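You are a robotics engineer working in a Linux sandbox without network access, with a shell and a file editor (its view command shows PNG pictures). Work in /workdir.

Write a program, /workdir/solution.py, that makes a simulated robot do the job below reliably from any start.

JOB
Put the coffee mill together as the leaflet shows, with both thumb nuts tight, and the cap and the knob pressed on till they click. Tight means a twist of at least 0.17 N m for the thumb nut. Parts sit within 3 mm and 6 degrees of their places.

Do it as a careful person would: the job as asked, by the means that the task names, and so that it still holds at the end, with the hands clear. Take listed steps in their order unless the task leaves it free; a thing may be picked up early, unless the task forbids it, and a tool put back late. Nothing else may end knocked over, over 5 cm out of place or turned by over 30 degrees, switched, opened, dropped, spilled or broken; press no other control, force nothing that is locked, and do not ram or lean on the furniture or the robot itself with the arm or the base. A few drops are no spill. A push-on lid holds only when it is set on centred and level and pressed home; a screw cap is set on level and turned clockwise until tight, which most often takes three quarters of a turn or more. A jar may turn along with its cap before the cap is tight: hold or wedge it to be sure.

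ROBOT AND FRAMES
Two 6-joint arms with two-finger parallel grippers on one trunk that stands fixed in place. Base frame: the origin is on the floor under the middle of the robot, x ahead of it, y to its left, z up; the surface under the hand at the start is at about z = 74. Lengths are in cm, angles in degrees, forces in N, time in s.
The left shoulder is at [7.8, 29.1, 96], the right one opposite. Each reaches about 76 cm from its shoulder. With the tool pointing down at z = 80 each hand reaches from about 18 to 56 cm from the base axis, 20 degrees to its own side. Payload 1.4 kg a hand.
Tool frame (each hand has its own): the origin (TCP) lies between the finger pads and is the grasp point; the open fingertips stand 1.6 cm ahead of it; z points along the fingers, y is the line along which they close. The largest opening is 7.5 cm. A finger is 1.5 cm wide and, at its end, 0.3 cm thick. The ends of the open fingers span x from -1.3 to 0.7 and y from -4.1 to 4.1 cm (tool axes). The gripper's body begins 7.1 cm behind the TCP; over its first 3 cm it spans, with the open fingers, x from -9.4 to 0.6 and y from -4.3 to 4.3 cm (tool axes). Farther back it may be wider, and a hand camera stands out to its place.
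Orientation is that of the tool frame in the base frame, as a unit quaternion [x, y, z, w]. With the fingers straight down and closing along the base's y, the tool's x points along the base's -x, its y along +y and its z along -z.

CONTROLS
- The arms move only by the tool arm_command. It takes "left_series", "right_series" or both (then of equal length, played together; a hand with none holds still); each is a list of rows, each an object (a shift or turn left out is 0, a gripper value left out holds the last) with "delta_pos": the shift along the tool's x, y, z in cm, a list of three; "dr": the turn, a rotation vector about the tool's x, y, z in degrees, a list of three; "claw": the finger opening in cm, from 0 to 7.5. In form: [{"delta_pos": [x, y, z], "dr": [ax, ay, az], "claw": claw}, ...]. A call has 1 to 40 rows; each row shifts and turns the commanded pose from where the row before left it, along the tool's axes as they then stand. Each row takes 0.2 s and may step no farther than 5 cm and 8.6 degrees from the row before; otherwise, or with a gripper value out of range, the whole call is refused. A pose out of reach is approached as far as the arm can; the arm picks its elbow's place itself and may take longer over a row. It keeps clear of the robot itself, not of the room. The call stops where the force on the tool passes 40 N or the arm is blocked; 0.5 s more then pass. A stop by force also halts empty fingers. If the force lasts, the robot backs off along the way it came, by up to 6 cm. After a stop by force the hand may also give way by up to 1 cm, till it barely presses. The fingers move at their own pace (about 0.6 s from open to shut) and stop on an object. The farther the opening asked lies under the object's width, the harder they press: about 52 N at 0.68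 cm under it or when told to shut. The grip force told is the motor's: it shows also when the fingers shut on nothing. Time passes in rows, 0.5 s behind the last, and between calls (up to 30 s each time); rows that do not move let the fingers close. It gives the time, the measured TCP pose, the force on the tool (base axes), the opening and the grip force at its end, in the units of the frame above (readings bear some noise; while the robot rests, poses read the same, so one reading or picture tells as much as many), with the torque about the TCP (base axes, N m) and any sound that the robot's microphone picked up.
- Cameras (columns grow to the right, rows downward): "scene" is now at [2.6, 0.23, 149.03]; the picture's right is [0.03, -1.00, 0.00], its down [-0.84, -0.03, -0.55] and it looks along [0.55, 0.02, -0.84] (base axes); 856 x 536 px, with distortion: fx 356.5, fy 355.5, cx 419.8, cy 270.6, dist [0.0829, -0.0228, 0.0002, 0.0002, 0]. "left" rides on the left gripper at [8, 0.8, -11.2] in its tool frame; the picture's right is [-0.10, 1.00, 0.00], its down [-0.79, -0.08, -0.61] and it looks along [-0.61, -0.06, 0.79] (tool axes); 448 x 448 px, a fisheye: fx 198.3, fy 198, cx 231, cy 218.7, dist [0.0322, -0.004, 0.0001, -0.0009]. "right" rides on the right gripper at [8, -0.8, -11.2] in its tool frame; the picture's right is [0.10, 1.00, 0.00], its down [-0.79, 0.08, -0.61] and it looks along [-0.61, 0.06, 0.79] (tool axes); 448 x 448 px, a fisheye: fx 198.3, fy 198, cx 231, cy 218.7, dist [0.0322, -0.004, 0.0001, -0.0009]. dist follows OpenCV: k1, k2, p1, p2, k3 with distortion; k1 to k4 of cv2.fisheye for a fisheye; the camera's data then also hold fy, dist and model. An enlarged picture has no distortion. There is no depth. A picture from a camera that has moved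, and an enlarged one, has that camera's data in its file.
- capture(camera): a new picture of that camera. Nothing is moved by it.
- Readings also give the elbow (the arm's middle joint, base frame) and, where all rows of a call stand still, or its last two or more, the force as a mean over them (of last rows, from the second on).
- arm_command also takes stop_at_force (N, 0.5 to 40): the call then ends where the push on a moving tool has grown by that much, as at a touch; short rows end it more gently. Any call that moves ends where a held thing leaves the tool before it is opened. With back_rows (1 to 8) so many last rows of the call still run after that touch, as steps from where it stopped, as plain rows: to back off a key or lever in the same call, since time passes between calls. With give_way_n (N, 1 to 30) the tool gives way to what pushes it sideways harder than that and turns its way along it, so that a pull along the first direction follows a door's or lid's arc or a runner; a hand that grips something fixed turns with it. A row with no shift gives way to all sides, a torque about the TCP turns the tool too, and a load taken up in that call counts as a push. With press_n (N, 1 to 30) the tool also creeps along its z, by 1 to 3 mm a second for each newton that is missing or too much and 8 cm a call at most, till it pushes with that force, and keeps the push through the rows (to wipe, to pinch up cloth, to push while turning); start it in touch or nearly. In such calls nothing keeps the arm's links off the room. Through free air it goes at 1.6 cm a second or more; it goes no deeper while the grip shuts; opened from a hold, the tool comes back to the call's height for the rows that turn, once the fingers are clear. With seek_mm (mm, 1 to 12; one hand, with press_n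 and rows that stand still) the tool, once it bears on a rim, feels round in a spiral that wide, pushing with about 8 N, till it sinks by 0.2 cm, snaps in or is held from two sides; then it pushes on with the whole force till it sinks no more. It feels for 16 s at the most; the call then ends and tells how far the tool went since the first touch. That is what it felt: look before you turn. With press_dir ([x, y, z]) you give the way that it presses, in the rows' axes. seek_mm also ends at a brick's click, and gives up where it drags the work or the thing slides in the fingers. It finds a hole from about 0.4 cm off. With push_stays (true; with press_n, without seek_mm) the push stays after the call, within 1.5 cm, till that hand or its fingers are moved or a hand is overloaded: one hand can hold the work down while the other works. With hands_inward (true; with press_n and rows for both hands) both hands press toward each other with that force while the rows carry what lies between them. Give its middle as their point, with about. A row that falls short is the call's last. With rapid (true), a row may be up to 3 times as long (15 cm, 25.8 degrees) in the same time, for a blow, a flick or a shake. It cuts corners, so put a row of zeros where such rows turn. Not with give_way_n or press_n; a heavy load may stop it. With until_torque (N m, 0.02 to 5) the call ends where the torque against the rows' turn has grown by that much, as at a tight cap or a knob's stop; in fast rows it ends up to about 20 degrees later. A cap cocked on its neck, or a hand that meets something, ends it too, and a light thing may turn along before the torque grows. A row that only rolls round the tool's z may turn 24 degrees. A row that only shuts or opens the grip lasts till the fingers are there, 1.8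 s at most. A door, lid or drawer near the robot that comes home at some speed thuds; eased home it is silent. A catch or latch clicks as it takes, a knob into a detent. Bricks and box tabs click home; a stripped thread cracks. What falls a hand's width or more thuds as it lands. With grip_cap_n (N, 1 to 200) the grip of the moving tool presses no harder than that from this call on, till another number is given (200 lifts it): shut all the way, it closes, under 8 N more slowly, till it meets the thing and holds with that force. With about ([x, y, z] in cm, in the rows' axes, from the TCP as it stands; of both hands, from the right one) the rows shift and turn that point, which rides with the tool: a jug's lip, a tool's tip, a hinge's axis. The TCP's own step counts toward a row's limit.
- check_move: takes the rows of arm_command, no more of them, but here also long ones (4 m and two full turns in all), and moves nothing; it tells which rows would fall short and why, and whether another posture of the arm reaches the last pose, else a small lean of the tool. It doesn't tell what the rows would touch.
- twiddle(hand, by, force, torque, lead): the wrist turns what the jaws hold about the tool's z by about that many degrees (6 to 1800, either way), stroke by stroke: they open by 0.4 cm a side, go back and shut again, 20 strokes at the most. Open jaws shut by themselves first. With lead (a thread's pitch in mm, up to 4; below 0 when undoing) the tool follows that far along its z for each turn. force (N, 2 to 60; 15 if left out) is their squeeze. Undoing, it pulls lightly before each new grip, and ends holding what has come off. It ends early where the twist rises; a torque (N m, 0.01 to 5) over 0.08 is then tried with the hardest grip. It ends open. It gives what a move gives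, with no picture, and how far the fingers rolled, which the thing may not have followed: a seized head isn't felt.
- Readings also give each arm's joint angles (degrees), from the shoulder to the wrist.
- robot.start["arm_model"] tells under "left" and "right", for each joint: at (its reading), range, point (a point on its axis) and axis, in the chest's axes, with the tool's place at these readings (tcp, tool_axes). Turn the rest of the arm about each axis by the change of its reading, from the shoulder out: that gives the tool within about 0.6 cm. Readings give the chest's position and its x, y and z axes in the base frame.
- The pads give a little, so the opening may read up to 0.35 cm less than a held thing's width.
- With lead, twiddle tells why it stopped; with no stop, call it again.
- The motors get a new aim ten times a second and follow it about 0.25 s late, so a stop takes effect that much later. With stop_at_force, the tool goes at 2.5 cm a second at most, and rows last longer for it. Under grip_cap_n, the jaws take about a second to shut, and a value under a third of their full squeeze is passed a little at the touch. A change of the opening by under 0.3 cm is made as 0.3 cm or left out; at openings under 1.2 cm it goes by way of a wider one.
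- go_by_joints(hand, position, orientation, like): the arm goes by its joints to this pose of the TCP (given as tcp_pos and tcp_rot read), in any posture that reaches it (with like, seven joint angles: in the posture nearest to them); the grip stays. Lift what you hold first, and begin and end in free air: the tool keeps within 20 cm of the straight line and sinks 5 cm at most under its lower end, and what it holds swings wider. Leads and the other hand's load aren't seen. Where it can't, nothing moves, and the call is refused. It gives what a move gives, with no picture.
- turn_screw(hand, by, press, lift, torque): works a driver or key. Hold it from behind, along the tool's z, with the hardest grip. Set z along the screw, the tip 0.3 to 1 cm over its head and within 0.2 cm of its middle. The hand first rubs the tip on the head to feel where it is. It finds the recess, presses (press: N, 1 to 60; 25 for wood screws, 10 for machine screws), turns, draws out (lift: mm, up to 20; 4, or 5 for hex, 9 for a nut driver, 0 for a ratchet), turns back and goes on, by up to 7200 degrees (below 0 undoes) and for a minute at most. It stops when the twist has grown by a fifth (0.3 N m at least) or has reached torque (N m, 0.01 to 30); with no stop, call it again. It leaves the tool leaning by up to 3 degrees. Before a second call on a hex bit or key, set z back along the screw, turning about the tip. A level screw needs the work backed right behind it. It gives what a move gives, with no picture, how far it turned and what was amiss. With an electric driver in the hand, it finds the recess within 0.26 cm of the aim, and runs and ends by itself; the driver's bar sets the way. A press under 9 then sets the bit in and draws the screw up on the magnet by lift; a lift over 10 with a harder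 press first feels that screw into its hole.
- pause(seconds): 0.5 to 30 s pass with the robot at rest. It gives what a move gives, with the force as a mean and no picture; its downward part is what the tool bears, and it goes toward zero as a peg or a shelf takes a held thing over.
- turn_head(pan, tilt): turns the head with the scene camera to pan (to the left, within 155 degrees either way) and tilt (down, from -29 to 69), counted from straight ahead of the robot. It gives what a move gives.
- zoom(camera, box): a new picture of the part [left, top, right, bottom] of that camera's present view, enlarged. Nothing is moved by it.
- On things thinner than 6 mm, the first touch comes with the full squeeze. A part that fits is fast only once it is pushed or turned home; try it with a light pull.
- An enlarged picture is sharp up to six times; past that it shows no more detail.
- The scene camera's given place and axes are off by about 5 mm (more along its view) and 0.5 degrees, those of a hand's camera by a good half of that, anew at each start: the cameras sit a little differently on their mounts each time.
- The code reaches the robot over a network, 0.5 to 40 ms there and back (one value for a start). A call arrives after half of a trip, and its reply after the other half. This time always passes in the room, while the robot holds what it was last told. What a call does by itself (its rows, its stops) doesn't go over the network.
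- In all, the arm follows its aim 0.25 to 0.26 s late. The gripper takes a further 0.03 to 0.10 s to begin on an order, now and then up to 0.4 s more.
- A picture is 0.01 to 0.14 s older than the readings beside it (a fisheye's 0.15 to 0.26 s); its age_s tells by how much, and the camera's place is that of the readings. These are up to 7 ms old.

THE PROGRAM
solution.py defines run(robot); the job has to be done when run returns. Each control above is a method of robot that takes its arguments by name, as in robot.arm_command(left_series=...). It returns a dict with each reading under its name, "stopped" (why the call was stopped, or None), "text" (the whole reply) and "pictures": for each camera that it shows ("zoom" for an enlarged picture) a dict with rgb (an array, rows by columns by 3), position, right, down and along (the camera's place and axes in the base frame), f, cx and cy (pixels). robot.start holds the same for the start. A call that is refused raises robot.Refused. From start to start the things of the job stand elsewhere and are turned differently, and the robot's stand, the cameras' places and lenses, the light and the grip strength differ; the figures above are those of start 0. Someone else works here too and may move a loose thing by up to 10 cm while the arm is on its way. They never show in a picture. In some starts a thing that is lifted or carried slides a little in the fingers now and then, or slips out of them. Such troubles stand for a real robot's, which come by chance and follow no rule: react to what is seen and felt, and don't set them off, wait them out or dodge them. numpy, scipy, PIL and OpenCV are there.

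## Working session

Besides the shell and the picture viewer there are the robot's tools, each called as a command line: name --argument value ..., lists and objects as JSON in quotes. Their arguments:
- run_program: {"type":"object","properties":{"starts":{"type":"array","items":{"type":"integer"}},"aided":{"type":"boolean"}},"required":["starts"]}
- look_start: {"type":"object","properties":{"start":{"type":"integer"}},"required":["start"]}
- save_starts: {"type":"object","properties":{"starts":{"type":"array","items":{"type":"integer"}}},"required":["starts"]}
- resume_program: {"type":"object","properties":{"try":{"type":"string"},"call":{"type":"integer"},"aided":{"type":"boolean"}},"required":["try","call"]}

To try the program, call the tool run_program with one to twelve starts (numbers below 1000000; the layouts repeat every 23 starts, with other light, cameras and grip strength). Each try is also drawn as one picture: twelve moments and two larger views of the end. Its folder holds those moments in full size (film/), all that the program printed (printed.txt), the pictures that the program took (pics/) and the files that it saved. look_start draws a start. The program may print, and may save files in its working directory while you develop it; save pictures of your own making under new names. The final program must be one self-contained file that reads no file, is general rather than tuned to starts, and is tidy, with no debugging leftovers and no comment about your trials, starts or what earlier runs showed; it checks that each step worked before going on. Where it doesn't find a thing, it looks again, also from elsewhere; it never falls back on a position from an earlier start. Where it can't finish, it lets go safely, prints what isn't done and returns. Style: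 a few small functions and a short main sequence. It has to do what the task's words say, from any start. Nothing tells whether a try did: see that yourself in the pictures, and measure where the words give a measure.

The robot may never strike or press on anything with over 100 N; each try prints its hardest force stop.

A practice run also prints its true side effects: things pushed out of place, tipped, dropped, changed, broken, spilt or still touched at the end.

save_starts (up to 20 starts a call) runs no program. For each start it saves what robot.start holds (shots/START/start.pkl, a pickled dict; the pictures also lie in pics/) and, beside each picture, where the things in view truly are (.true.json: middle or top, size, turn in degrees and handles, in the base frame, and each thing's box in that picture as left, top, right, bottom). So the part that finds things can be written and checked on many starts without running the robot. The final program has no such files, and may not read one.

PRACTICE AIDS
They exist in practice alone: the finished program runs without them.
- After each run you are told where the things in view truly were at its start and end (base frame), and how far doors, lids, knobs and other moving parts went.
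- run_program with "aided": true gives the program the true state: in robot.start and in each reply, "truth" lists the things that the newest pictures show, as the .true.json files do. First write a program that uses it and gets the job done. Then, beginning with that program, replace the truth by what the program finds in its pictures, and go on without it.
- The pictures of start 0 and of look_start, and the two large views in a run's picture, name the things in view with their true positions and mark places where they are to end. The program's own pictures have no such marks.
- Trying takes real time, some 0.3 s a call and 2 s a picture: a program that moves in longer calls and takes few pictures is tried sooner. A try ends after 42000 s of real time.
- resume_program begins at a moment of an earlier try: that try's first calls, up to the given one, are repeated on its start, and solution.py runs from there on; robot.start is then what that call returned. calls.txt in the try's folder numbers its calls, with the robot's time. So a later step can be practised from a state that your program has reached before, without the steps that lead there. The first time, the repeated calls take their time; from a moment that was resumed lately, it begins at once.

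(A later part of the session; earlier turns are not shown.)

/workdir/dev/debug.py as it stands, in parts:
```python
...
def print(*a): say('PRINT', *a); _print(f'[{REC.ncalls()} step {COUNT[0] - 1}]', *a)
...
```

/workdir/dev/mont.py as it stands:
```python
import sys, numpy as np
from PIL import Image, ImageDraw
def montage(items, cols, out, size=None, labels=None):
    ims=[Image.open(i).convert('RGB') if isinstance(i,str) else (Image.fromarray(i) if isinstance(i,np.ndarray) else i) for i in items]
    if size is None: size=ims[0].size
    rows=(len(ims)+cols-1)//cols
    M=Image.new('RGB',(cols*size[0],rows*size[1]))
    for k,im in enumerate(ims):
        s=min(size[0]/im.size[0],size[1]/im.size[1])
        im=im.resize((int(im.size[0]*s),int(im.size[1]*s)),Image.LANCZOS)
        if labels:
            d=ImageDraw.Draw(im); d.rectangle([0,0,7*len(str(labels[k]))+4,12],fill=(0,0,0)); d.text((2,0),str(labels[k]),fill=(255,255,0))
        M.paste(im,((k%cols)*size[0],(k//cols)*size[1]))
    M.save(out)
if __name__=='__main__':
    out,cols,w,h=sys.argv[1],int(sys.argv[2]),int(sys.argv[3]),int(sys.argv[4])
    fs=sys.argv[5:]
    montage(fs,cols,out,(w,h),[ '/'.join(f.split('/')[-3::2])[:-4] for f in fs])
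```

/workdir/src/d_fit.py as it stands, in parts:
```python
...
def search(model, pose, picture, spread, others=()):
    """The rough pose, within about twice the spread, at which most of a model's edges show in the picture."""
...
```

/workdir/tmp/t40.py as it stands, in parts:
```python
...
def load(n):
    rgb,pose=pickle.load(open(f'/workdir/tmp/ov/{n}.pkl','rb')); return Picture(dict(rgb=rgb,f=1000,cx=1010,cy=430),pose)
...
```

run_program --starts '[807,808,809,810,811,812,813,814,815,816]'

```text
start 807: the program ran to its end; ended at 2016 s after 840 calls; force stops 0; side effects: none; picture: runs/069_start807/film.png
truly, at the start (base frame, cm): coffee mill case middle [55.3, 0.8, 79.7], turned -152.0 degrees; burr shaft middle [46.8, -19.4, 81.7], turned -58.0 degrees; ring burr middle [34.9, -5.1, 75.4], turned 113.0 degrees; bean hopper middle [57.6, 21.5, 76.3], turned -95.0 degrees; hopper lid middle [54.4, 40.0, 74.8], turned 96.0 degrees; mill crank middle [46.8, -41.3, 75.0], turned -65.0 degrees; grounds drawer middle [37.7, 15.8, 76.2], turned -2.0 degrees; thumb nut middle [44.3, 30.0, 74.7], turned -67.0 degrees; thumb nut middle [33.9, 33.5, 74.7], turned -171.0 degrees; shaft cap middle [42.8, -10.7, 74.9], turned -160.0 degrees; crank knob middle [39.0, -26.4, 75.7], turned 47.0 degrees; shaft holder middle [46.8, -19.4, 75.0], turned -58.0 degrees
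truly, at the end (base frame, cm): coffee mill case middle [51.7, 1.2, 79.7], turned -138.0 degrees; burr shaft middle [51.8, 1.1, 86.1], turned -51.0 degrees; ring burr middle [51.8, 1.2, 83.3], turned 125.0 degrees; bean hopper middle [51.8, 1.1, 86.0], turned -138.0 degrees; hopper lid middle [51.9, 1.1, 88.7], turned 19.0 degrees; steel spacer middle [51.8, 1.0, 90.1], turned 155.0 degrees; mill crank middle [48.6, -1.7, 91.3], turned -141.0 degrees; grounds drawer middle [50.2, 2.8, 77.4], turned -138.0 degrees; thumb nut middle [51.3, -5.9, 84.8], turned -121.0 degrees; thumb nut middle [52.1, 8.2, 84.8], turned 59.0 degrees; shaft cap middle [51.8, 1.0, 92.8], turned -152.0 degrees; crank knob middle [45.4, -4.3, 92.6], turned -4.0 degrees
Trouble: the nut has been moved

start 808: the program ran to its end; ended at 2324 s after 923 calls; force stops 0; side effects: none; picture: runs/069_start808/film.png
truly, at the start (base frame, cm): coffee mill case middle [42.3, 4.9, 79.7], turned 115.0 degrees; burr shaft middle [45.6, -12.8, 81.7], turned -108.0 degrees; ring burr middle [53.6, 17.9, 75.4], turned 12.0 degrees; bean hopper middle [72.7, 7.8, 76.3], turned 53.0 degrees; hopper lid middle [77.1, 35.6, 74.8], turned 168.0 degrees; steel spacer middle [37.1, -18.0, 74.5], turned -26.0 degrees; mill crank middle [27.9, -13.9, 75.0], turned 8.0 degrees; grounds drawer middle [62.0, 24.3, 76.2], turned -136.0 degrees; thumb nut middle [59.3, 5.3, 74.7], turned 105.0 degrees; thumb nut middle [46.3, 20.8, 74.7], turned 25.0 degrees; shaft cap middle [52.1, 25.6, 74.9], turned 26.0 degrees; crank knob middle [29.5, -1.9, 75.7], turned -161.0 degrees; shaft holder middle [45.6, -12.8, 75.0], turned -108.0 degrees
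truly, at the end (base frame, cm): coffee mill case middle [37.7, 4.0, 79.7], turned -9.0 degrees; burr shaft middle [37.7, 4.1, 86.1], turned -101.0 degrees; ring burr middle [37.7, 4.1, 83.3], turned -57.0 degrees; bean hopper middle [37.6, 4.1, 86.0], turned -8.0 degrees; hopper lid middle [37.7, 4.1, 88.7], turned 100.0 degrees; steel spacer middle [37.7, 4.1, 90.1], turned 84.0 degrees; mill crank middle [41.9, 3.3, 91.3], turned -11.0 degrees; grounds drawer middle [37.2, 1.9, 77.4], turned -9.0 degrees; thumb nut middle [43.4, 8.2, 84.8], turned 58.0 degrees; thumb nut middle [32.0, -0.2, 84.8], turned -76.0 degrees; shaft cap middle [37.7, 4.1, 92.8], turned -17.0 degrees; crank knob middle [45.9, 2.6, 92.6], turned 112.0 degrees
Trouble: the crank slipped out of the fingers

start 809: the program ran to its end; ended at 2074 s after 851 calls; force stops 0; side effects: none; picture: runs/069_start809/film.png
truly, at the start (base frame, cm): coffee mill case middle [53.9, -11.1, 79.7], turned 153.0 degrees; burr shaft middle [49.6, -25.3, 81.7], turned -97.0 degrees; ring burr middle [34.3, -37.1, 75.4], turned 118.0 degrees; bean hopper middle [54.8, 9.5, 76.3], turned 73.0 degrees; hopper lid middle [33.6, 33.7, 74.8], turned -71.0 degrees; steel spacer middle [42.8, -26.9, 74.5], turned -96.0 degrees; mill crank middle [59.6, -31.3, 75.0], turned 138.0 degrees; grounds drawer middle [36.9, 14.1, 76.2], turned -41.0 degrees; thumb nut middle [57.0, 20.9, 74.7], turned -92.0 degrees; thumb nut middle [52.0, 21.3, 74.7], turned 160.0 degrees; shaft cap middle [35.6, -44.2, 74.9], turned -24.0 degrees; crank knob middle [32.1, -4.9, 75.7], turned -77.0 degrees; shaft holder middle [49.6, -25.3, 75.0], turned -97.0 degrees
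truly, at the end (base frame, cm): coffee mill case middle [43.7, -10.2, 79.7], turned -140.0 degrees; burr shaft middle [43.8, -10.2, 86.1], turned -49.0 degrees; ring burr middle [43.8, -10.2, 83.3], turned -127.0 degrees; bean hopper middle [43.8, -10.3, 86.0], turned 40.0 degrees; hopper lid middle [43.8, -10.2, 88.7], turned 180.0 degrees; steel spacer middle [43.8, -10.3, 90.1], turned -55.0 degrees; mill crank middle [40.6, -13.1, 91.3], turned -140.0 degrees; grounds drawer middle [42.3, -8.5, 77.4], turned -140.0 degrees; thumb nut middle [44.3, -3.1, 84.8], turned -172.0 degrees; thumb nut middle [43.1, -17.2, 84.8], turned 109.0 degrees; shaft cap middle [43.8, -10.3, 92.8], turned 92.0 degrees; crank knob middle [37.4, -15.8, 92.5], turned -7.0 degrees
Trouble: the hopper does not go on
Trouble: the hopper has slid in the fingers

start 810: the program ran to its end; ended at 1846 s after 787 calls; force stops 0; side effects: none; picture: runs/069_start810/film.png
truly, at the start (base frame, cm): coffee mill case middle [42.5, -28.0, 79.7], turned -3.0 degrees; burr shaft middle [50.0, -43.8, 81.7], turned -72.0 degrees; ring burr middle [58.8, -55.0, 75.4], turned -96.0 degrees; bean hopper middle [51.7, -1.5, 76.3], turned -3.0 degrees; hopper lid middle [47.6, 11.6, 74.8], turned 109.0 degrees; steel spacer middle [31.7, -35.9, 74.5], turned -28.0 degrees; mill crank middle [55.5, -18.5, 75.0], turned -86.0 degrees; grounds drawer middle [26.4, -23.7, 76.2], turned -48.0 degrees; thumb nut middle [38.8, -14.0, 74.7], turned -111.0 degrees; thumb nut middle [32.3, 7.3, 74.7], turned 175.0 degrees; shaft cap middle [32.2, -69.0, 74.9], turned -146.0 degrees; crank knob middle [32.3, -62.0, 75.7], turned 76.0 degrees; shaft holder middle [50.0, -43.8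, 75.0], turned -72.0 degrees
truly, at the end (base frame, cm): coffee mill case middle [36.0, -16.1, 79.7], turned -13.0 degrees; burr shaft middle [36.1, -16.1, 86.1], turned -14.0 degrees; ring burr middle [36.1, -16.2, 83.3], turned 12.0 degrees; bean hopper middle [36.1, -16.1, 86.0], turned -14.0 degrees; hopper lid middle [36.1, -16.2, 88.7], turned 128.0 degrees; steel spacer middle [36.1, -16.2, 90.1], turned 48.0 degrees; mill crank middle [40.3, -17.1, 91.3], turned -14.0 degrees; grounds drawer middle [35.4, -18.3, 77.4], turned -13.0 degrees; thumb nut middle [30.0, -19.9, 84.8], turned -157.0 degrees; thumb nut middle [42.0, -12.4, 84.8], turned 70.0 degrees; shaft cap middle [36.2, -16.2, 92.8], turned -69.0 degrees; crank knob middle [44.3, -18.1, 92.5], turned -161.0 degrees

start 811: the program ran to its end; ended at 2022 s after 848 calls; force stops 0; side effects: none; picture: runs/069_start811/film.png
truly, at the start (base frame, cm): coffee mill case middle [58.2, -2.3, 79.7], turned 17.0 degrees; burr shaft middle [51.0, -19.5, 81.7], turned -64.0 degrees; ring burr middle [42.3, -34.8, 75.4], turned 162.0 degrees; bean hopper middle [58.5, 19.5, 76.3], turned -135.0 degrees; hopper lid middle [40.3, 12.6, 74.8], turned -78.0 degrees; steel spacer middle [41.8, -21.0, 74.5], turned 144.0 degrees; mill crank middle [54.5, -42.9, 75.0], turned -110.0 degrees; grounds drawer middle [37.9, 29.0, 76.2], turned 124.0 degrees; thumb nut middle [46.5, -9.4, 74.7], turned -57.0 degrees; thumb nut middle [39.2, 5.5, 74.7], turned 166.0 degrees; shaft cap middle [48.5, -30.4, 74.9], turned 74.0 degrees; crank knob middle [69.5, -33.4, 75.7], turned -163.0 degrees
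truly, at the end (base frame, cm): coffee mill case middle [39.8, -8.4, 79.7], turned 11.0 degrees; burr shaft middle [39.7, -8.4, 86.1], turned -77.0 degrees; ring burr middle [39.8, -8.4, 83.3], turned -142.0 degrees; bean hopper middle [39.7, -8.5, 86.0], turned -169.0 degrees; hopper lid middle [39.7, -8.5, 88.7], turned -87.0 degrees; steel spacer middle [39.7, -8.5, 90.1], turned 170.0 degrees; mill crank middle [43.9, -7.6, 91.4], turned 13.0 degrees; grounds drawer middle [40.1, -10.6, 77.4], turned 11.0 degrees; thumb nut middle [43.8, -2.6, 84.8], turned 31.0 degrees; thumb nut middle [35.8, -14.2, 84.8], turned 164.0 degrees; shaft cap middle [39.8, -8.5, 92.8], turned 88.0 degrees; crank knob middle [47.9, -6.6, 92.6], turned -146.0 degrees

start 812: the program ran to its end; ended at 1777 s after 754 calls; force stops 0; side effects: none; picture: runs/069_start812/film.png
truly, at the start (base frame, cm): coffee mill case middle [50.8, 12.0, 79.7], turned 29.0 degrees; burr shaft middle [53.3, -15.1, 81.7], turned -102.0 degrees; ring burr middle [47.2, -6.5, 75.4], turned 55.0 degrees; bean hopper middle [47.3, 41.9, 76.3], turned 155.0 degrees; hopper lid middle [32.7, 35.4, 74.8], turned -105.0 degrees; steel spacer middle [39.1, -10.3, 74.5], turned 13.0 degrees; mill crank middle [53.4, -36.9, 75.0], turned -87.0 degrees; grounds drawer middle [33.3, 21.5, 76.2], turned -13.0 degrees; thumb nut middle [30.3, -4.1, 74.7], turned 134.0 degrees; thumb nut middle [32.7, 43.1, 74.7], turned -10.0 degrees; shaft cap middle [58.7, -22.0, 74.9], turned -116.0 degrees; crank knob middle [30.6, -22.5, 75.7], turned -11.0 degrees; shaft holder middle [53.3, -15.1, 75.0], turned -102.0 degrees
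truly, at the end (base frame, cm): coffee mill case middle [35.7, 8.4, 79.7], turned 30.0 degrees; burr shaft middle [35.7, 8.4, 86.1], turned -59.0 degrees; ring burr middle [35.7, 8.4, 83.3], turned 125.0 degrees; bean hopper middle [35.6, 8.3, 86.0], turned 30.0 degrees; hopper lid middle [35.7, 8.3, 88.7], turned 129.0 degrees; steel spacer middle [35.7, 8.4, 90.1], turned 34.0 degrees; mill crank middle [39.3, 10.6, 91.4], turned 31.0 degrees; grounds drawer middle [36.7, 6.4, 77.4], turned 30.0 degrees; thumb nut middle [33.9, 1.6, 84.8], turned 136.0 degrees; thumb nut middle [37.5, 15.2, 84.8], turned -176.0 degrees; shaft cap middle [35.7, 8.4, 92.8], turned -70.0 degrees; crank knob middle [42.8, 12.7, 92.6], turned 64.0 degrees

start 813: the program ran to its end; ended at 1958 s after 807 calls; force stops 0; side effects: none; picture: runs/069_start813/film.png
truly, at the start (base frame, cm): coffee mill case middle [54.9, -3.6, 79.7], turned -110.0 degrees; burr shaft middle [63.8, -19.1, 81.7], turned -102.0 degrees; ring burr middle [36.4, 5.2, 75.4], turned -82.0 degrees; bean hopper middle [54.0, 17.6, 76.3], turned 134.0 degrees; hopper lid middle [54.1, 42.9, 74.8], turned 122.0 degrees; steel spacer middle [37.6, -2.1, 74.5], turned 161.0 degrees; mill crank middle [48.0, -17.4, 75.0], turned -169.0 degrees; grounds drawer middle [38.9, 41.6, 76.2], turned -11.0 degrees; thumb nut middle [37.2, 14.4, 74.7], turned 33.0 degrees; thumb nut middle [35.8, 22.3, 74.7], turned 159.0 degrees; shaft cap middle [36.1, -27.2, 74.9], turned -101.0 degrees; crank knob middle [49.8, -34.9, 75.7], turned 116.0 degrees; shaft holder middle [63.8, -19.1, 75.0], turned -102.0 degrees
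truly, at the end (base frame, cm): coffee mill case middle [51.5, -1.3, 79.7], turned -121.0 degrees; ring burr middle [51.5, -1.3, 83.3], turned -97.0 degrees; bean hopper middle [51.5, -1.3, 86.0], turned 59.0 degrees; hopper lid middle [51.6, -1.3, 88.7], turned 38.0 degrees; steel spacer middle [51.5, -1.3, 90.1], turned -137.0 degrees; mill crank middle [49.5, -5.1, 91.3], turned -119.0 degrees; grounds drawer middle [49.6, -0.1, 77.4], turned -121.0 degrees; thumb nut middle [49.8, 5.6, 84.8], turned -78.0 degrees; thumb nut middle [53.2, -8.1, 84.8], turned 68.0 degrees; shaft cap middle [51.5, -1.4, 92.8], turned -143.0 degrees; crank knob middle [47.5, -8.7, 92.5], turned -168.0 degrees
Trouble: the nut slipped out of the fingers

start 814: the program ran to its end; ended at 2315 s after 913 calls; force stops 0; side effects: none; picture: runs/069_start814/film.png
truly, at the start (base frame, cm): coffee mill case middle [52.3, -21.1, 79.7], turned -135.0 degrees; burr shaft middle [35.4, -16.3, 81.7], turned -134.0 degrees; ring burr middle [44.6, -7.6, 75.4], turned 99.0 degrees; bean hopper middle [65.7, -3.7, 76.3], turned -41.0 degrees; hopper lid middle [57.8, 7.0, 74.8], turned 71.0 degrees; steel spacer middle [25.8, -31.5, 74.5], turned -127.0 degrees; mill crank middle [33.0, -4.0, 75.0], turned 137.0 degrees; grounds drawer middle [41.4, 4.3, 76.2], turned 164.0 degrees; thumb nut middle [66.0, 15.4, 74.7], turned -41.0 degrees; thumb nut middle [51.1, 18.2, 74.7], turned -106.0 degrees; shaft cap middle [20.1, -30.6, 74.9], turned 79.0 degrees; crank knob middle [23.4, -16.9, 75.7], turned 95.0 degrees; shaft holder middle [35.4, -16.3, 75.0], turned -134.0 degrees
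truly, at the end (base frame, cm): coffee mill case middle [48.2, 3.4, 79.7], turned -130.0 degrees; burr shaft middle [48.2, 3.4, 86.1], turned -40.0 degrees; ring burr middle [48.2, 3.4, 83.3], turned 178.0 degrees; bean hopper middle [48.3, 3.4, 86.0], turned -130.0 degrees; hopper lid middle [48.3, 3.4, 88.7], turned 44.0 degrees; steel spacer middle [48.3, 3.4, 90.1], turned -166.0 degrees; mill crank middle [45.6, 0.2, 91.4], turned -130.0 degrees; grounds drawer middle [46.5, 4.8, 77.4], turned -130.0 degrees; thumb nut middle [47.6, 10.4, 84.8], turned -143.0 degrees; shaft cap middle [48.3, 3.4, 92.8], turned 174.0 degrees; crank knob middle [42.9, -3.0, 92.6], turned -156.0 degrees
Trouble: the hopper has slid in the fingers

start 815: the program ran to its end; ended at 2110 s after 851 calls; force stops 0; side effects: none; picture: runs/069_start815/film.png
truly, at the start (base frame, cm): coffee mill case middle [57.3, -24.3, 79.7], turned -113.0 degrees; burr shaft middle [47.3, -6.6, 81.7], turned -59.0 degrees; ring burr middle [63.6, 6.2, 75.4], turned -99.0 degrees; bean hopper middle [52.9, 30.5, 76.3], turned -5.0 degrees; hopper lid middle [55.3, 47.2, 74.8], turned 21.0 degrees; steel spacer middle [37.4, -30.4, 74.5], turned 155.0 degrees; mill crank middle [32.6, -22.2, 75.0], turned 82.0 degrees; grounds drawer middle [35.4, 19.7, 76.2], turned -65.0 degrees; thumb nut middle [37.2, 34.7, 74.7], turned 37.0 degrees; thumb nut middle [41.4, 40.7, 74.7], turned 115.0 degrees; shaft cap middle [52.9, 10.9, 74.9], turned 101.0 degrees; crank knob middle [32.8, 4.0, 75.7], turned 59.0 degrees; shaft holder middle [47.3, -6.6, 75.0], turned -59.0 degrees
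truly, at the end (base frame, cm): coffee mill case middle [35.8, -15.8, 79.7], turned 172.0 degrees; burr shaft middle [35.9, -15.9, 86.1], turned -97.0 degrees; ring burr middle [35.9, -15.9, 83.3], turned -138.0 degrees; bean hopper middle [35.9, -15.9, 86.0], turned -8.0 degrees; hopper lid middle [35.9, -15.9, 88.7], turned -76.0 degrees; steel spacer middle [35.9, -15.9, 90.1], turned -151.0 degrees; mill crank middle [31.7, -15.3, 91.4], turned 173.0 degrees; grounds drawer middle [36.0, -13.6, 77.4], turned 172.0 degrees; thumb nut middle [41.5, -11.6, 84.8], turned -87.0 degrees; thumb nut middle [30.2, -20.1, 84.8], turned -15.0 degrees; shaft cap middle [35.9, -15.9, 92.8], turned 122.0 degrees; crank knob middle [27.6, -14.8, 92.6], turned -83.0 degrees
Trouble: the left arm finds no free way
Trouble: the left arm finds no free way
Trouble: the spacer has been moved

start 816: the program ran to its end; ended at 1947 s after 810 calls; force stops 0; side effects: none; picture: runs/069_start816/film.png
truly, at the start (base frame, cm): coffee mill case middle [44.3, -28.1, 79.7], turned -92.0 degrees; burr shaft middle [52.7, -6.1, 81.7], turned -62.0 degrees; ring burr middle [44.3, 2.1, 75.4], turned -32.0 degrees; bean hopper middle [33.3, 15.3, 76.3], turned 80.0 degrees; hopper lid middle [39.1, 29.3, 74.8], turned -166.0 degrees; steel spacer middle [36.4, 0.4, 74.5], turned 124.0 degrees; mill crank middle [31.7, -11.7, 75.0], turned -84.0 degrees; grounds drawer middle [29.0, 40.9, 76.2], turned -118.0 degrees; thumb nut middle [26.8, 30.5, 74.7], turned -88.0 degrees; thumb nut middle [49.7, 38.8, 74.7], turned 159.0 degrees; shaft cap middle [49.6, 15.2, 74.9], turned -8.0 degrees; crank knob middle [28.8, -31.9, 75.7], turned -6.0 degrees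; shaft holder middle [52.7, -6.1, 75.0], turned -62.0 degrees
truly, at the end (base frame, cm): coffee mill case middle [39.8, -14.1, 79.7], turned -30.0 degrees; burr shaft middle [39.8, -14.1, 86.1], turned -30.0 degrees; ring burr middle [39.8, -14.2, 83.3], turned 14.0 degrees; bean hopper middle [39.7, -14.1, 86.0], turned -30.0 degrees; hopper lid middle [39.8, -14.1, 88.7], turned 74.0 degrees; steel spacer middle [39.8, -14.1, 90.1], turned 125.0 degrees; mill crank middle [43.5, -16.3, 91.3], turned -30.0 degrees; grounds drawer middle [38.7, -16.1, 77.4], turned -30.0 degrees; thumb nut middle [32.9, -16.0, 84.8], turned 79.0 degrees; thumb nut middle [46.6, -12.3, 84.8], turned 34.0 degrees; shaft cap middle [39.8, -14.1, 92.8], turned -113.0 degrees; crank knob middle [47.0, -18.3, 92.6], turned -66.0 degrees
```

```bash
cd /workdir; cmp solution.py old/solution_069.py && echo same; ls runs/069_start814 runs/069_start814/film; ls runs/069_start814/pics | tail -5; cat runs/069_start814/printed.txt; tail -3 runs/069_start814/calls.txt
```

```text
same
runs/069_start814:
calls.txt
film
film.png
pics
printed.txt
solution.py

runs/069_start814/film:
00_0s.png
01_71s.png
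02_155s.png
03_312s.png
04_497s.png
05_730s.png
06_1069s.png
07_1303s.png
08_1591s.png
09_1844s.png
10_2114s.png
11_2315s.png
959_zoom.png
960_zoom.json
960_zoom.png
961_zoom.json
961_zoom.png
Trouble: the hopper has slid in the fingers
911 2314.7 s zoom
912 2314.7 s zoom
913 2315.1 s zoom
```

View /workdir/runs/069_start814/film.png

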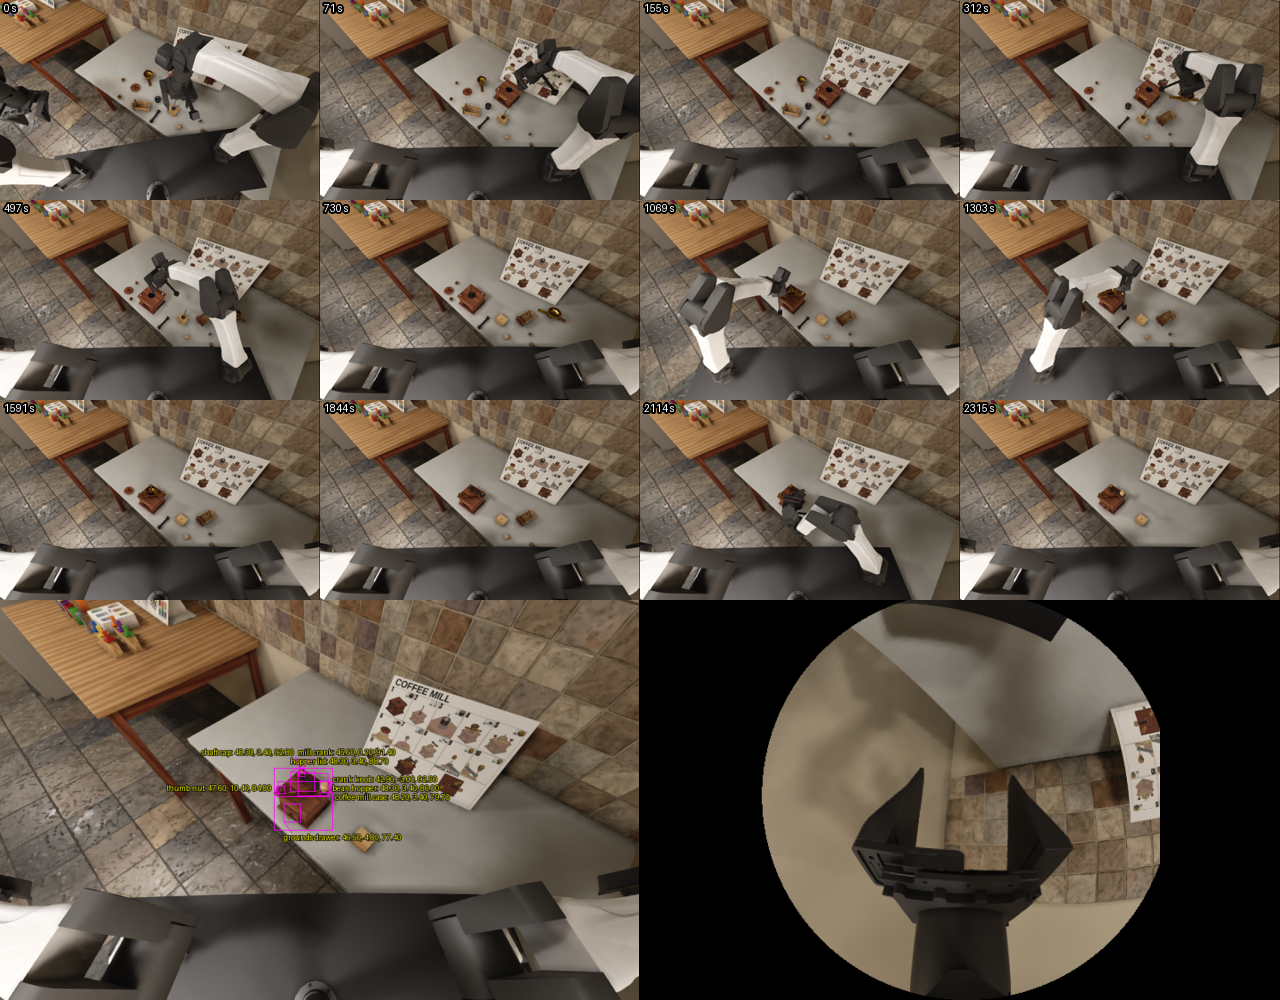

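```bash
cd /workdir; F=""; for s in 807 808 809 810 811 812 813 814 815 816; do f=$(ls runs/069_start$s/pics/*_zoom.png | sort -V | tail -1); python - "$f" $s <<'E'
import sys,cv2
im=cv2.imread(sys.argv[1]); h,w=im.shape[:2]; im=im[:,(w-h)//2:(w+h)//2]
im=(255*(im/255.)**0.7).astype('uint8'); cv2.imwrite(f'/workdir/tmp/end{sys.argv[2]}.jpg',im)
E
F="$F tmp/end$s.jpg"; done; python dev/mont.py tmp/m.jpg 5 380 380 $F
python - <<'E'
import glob,json,re,numpy as np
# hand-camera zooms of 814 that look at the hidden nut (48.9,-3.6,84.8)
p=np.array([48.9,-3.6,84.8]); out=[]
for f in sorted(glob.glob('/workdir/runs/069_start814/pics/*_zoom.json'),key=lambda f:int(re.search(r'/(\d+)_zoom',f)[1])):
    d=json.load(open(f)); c=np.array(d['position'])
    if c[2]>140: continue
    v=p-c; z=v@d['along']; u=d['cx']+d['f']*(v@d['right'])/z; w=d['cy']+d['f']*(v@d['down'])/z
    if z>0 and 40<u<2*d['cx']-40 and 40<w<2*d['cy']-40: out.append((f.split('/')[-1][:-10],round(d['f']/z),round(u),round(w)))
print(out[-25:])
E
```

```text
[('540', 33, 277, 154), ('649', 26, 74, 170), ('650', 77, 223, 248), ('669', 14, 177, 318), ('672', 32, 57, 66), ('673', 15, 176, 327), ('684', 38, 46, 336), ('705', 24, 87, 162), ('709', 26, 76, 169), ('737', 26, 80, 126), ('742', 28, 69, 126), ('795', 24, 89, 157), ('799', 26, 77, 169), ('808', 15, 159, 321), ('810', 15, 157, 330), ('871', 29, 75, 149), ('872', 32, 84, 111), ('873', 32, 114, 145), ('886', 29, 75, 148), ('887', 34, 75, 110), ('888', 34, 101, 145), ('912', 14, 153, 186), ('948', 18, 143, 239), ('950', 19, 139, 200), ('951', 36, 79, 662)]
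```

View /workdir/tmp/m.jpg

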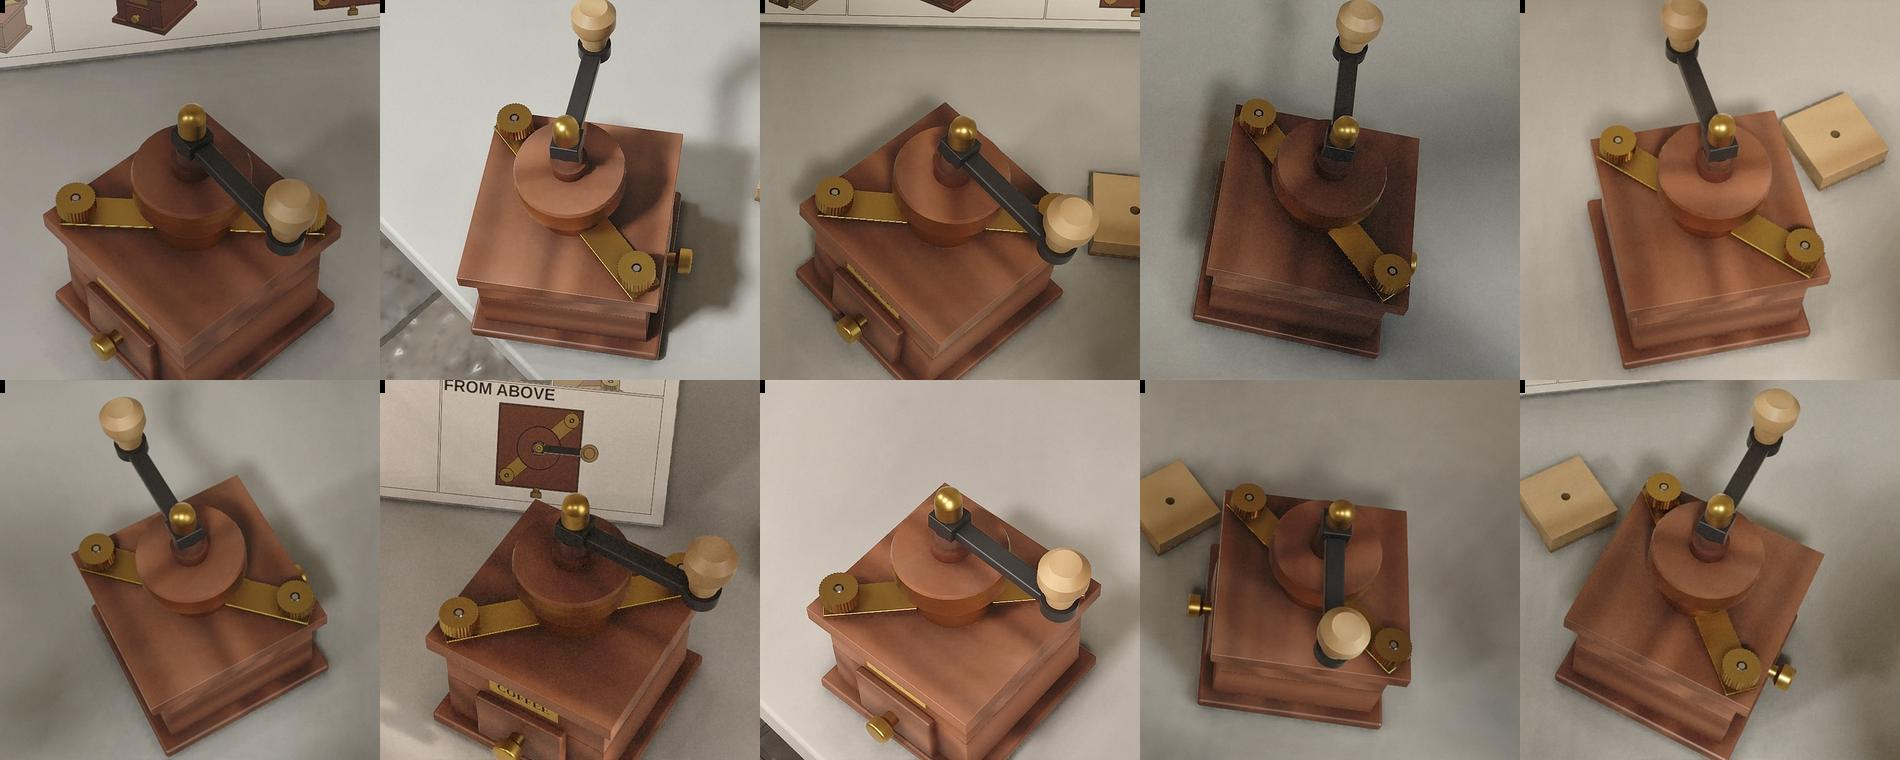

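```bash
cd /workdir; python - <<'E'
import cv2,numpy as np
ims=[cv2.resize(cv2.imread(f'runs/069_start814/pics/{n}_zoom.png'),(520,520))[::-1,::-1] for n in (650,888,950)]
cv2.imwrite('tmp/m.jpg',(255*(np.hstack(ims)/255.)**0.7).astype('uint8'))
# start: case xy, case yaw, crank yaw, drawer xy, nuts xy (from the run's truth lines)
R={807:((51.7,1.2),-138,-141,(50.2,2.8),[(51.3,-5.9),(52.1,8.2)]),808:((37.7,4.0),-9,-11,(37.2,1.9),[(43.4,8.2),(32.0,-0.2)]),
809:((43.7,-10.2),-140,-140,(42.3,-8.5),[(44.3,-3.1),(43.1,-17.2)]),810:((36.0,-16.1),-13,-14,(35.4,-18.3),[(30,-19.9),(42,-12.4)]),
811:((39.8,-8.4),11,13,(40.1,-10.6),[(43.8,-2.6),(35.8,-14.2)]),812:((35.7,8.4),30,31,(36.7,6.4),[(33.9,1.6),(37.5,15.2)]),
813:((51.5,-1.3),-121,-119,(49.6,-0.1),[(49.8,5.6),(53.2,-8.1)]),814:((48.2,3.4),-130,-130,(46.5,4.8),[(47.6,10.4)]),
815:((35.8,-15.8),172,173,(36.0,-13.6),[(41.5,-11.6),(30.2,-20.1)]),816:((39.8,-14.1),-30,-30,(38.7,-16.1),[(32.9,-16),(46.6,-12.3)])}
for s,(c,a,k,d,n) in R.items():
    t=np.radians(a); M=np.array([[np.cos(t),np.sin(t)],[-np.sin(t),np.cos(t)]])
    print(s,'crank',k-a,'drawer',(M@np.subtract(d,c)).round(2),'nuts',[(M@np.subtract(x,c)).round(1).tolist() for x in n])
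E
cmp solution.py old/solution_069.py && cmp solution.py runs/069_start814/solution.py && echo "solution.py is the tested file"
```

```text
807 crank -3 drawer [ 0.04 -2.19] nuts [[5.0, 5.0], [-5.0, -4.9]]
808 crank -2 drawer [-0.17 -2.15] nuts [[5.0, 5.0], [-5.0, -5.0]]
809 crank 0 drawer [-0.02 -2.2 ] nuts [[-5.0, -5.1], [5.0, 5.0]]
810 crank -1 drawer [-0.09 -2.28] nuts [[-5.0, -5.1], [5.0, 5.0]]
811 crank 2 drawer [-0.13 -2.22] nuts [[5.0, 4.9], [-5.0, -4.9]]
812 crank 1 drawer [-0.13 -2.23] nuts [[-5.0, -5.0], [5.0, 5.0]]
813 crank 2 drawer [-0.05 -2.25] nuts [[-5.0, -5.0], [5.0, 5.0]]
814 crank 0 drawer [ 0.02 -2.2 ] nuts [[-5.0, -5.0]]
815 crank 1 drawer [ 0.11 -2.21] nuts [[-5.1, -5.0], [4.9, 5.0]]
816 crank 0 drawer [ 0.05 -2.28] nuts [[-5.0, -5.1], [5.0, 5.0]]
solution.py is the tested file
```

View /workdir/tmp/m.jpg

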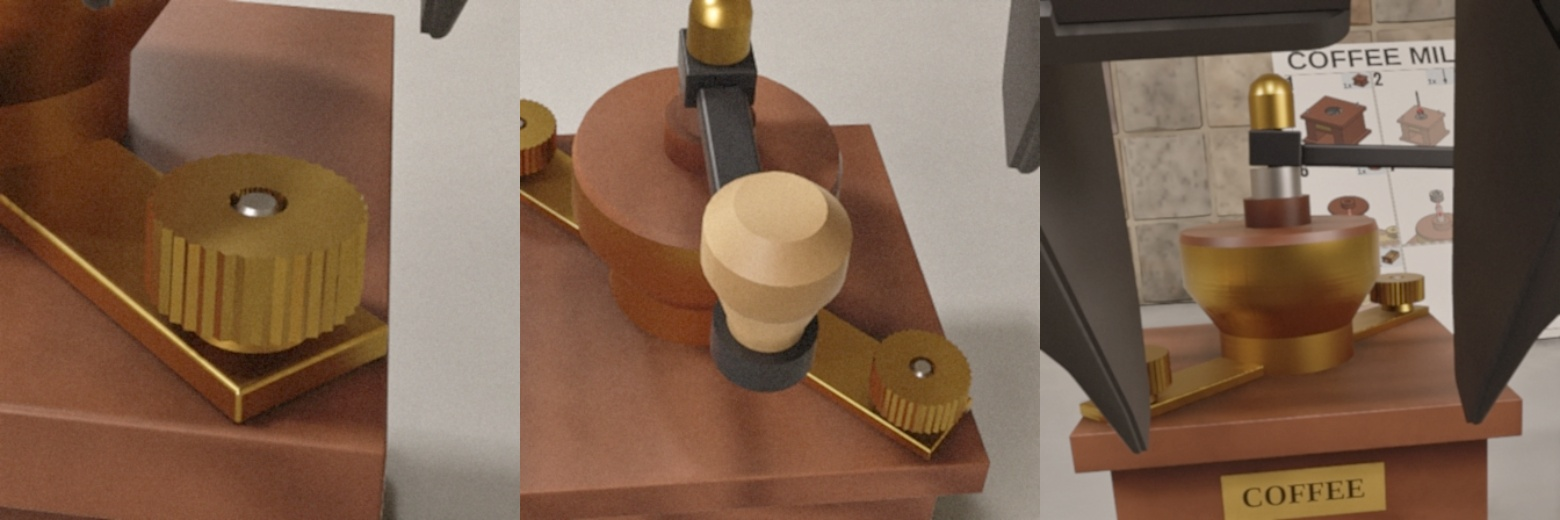

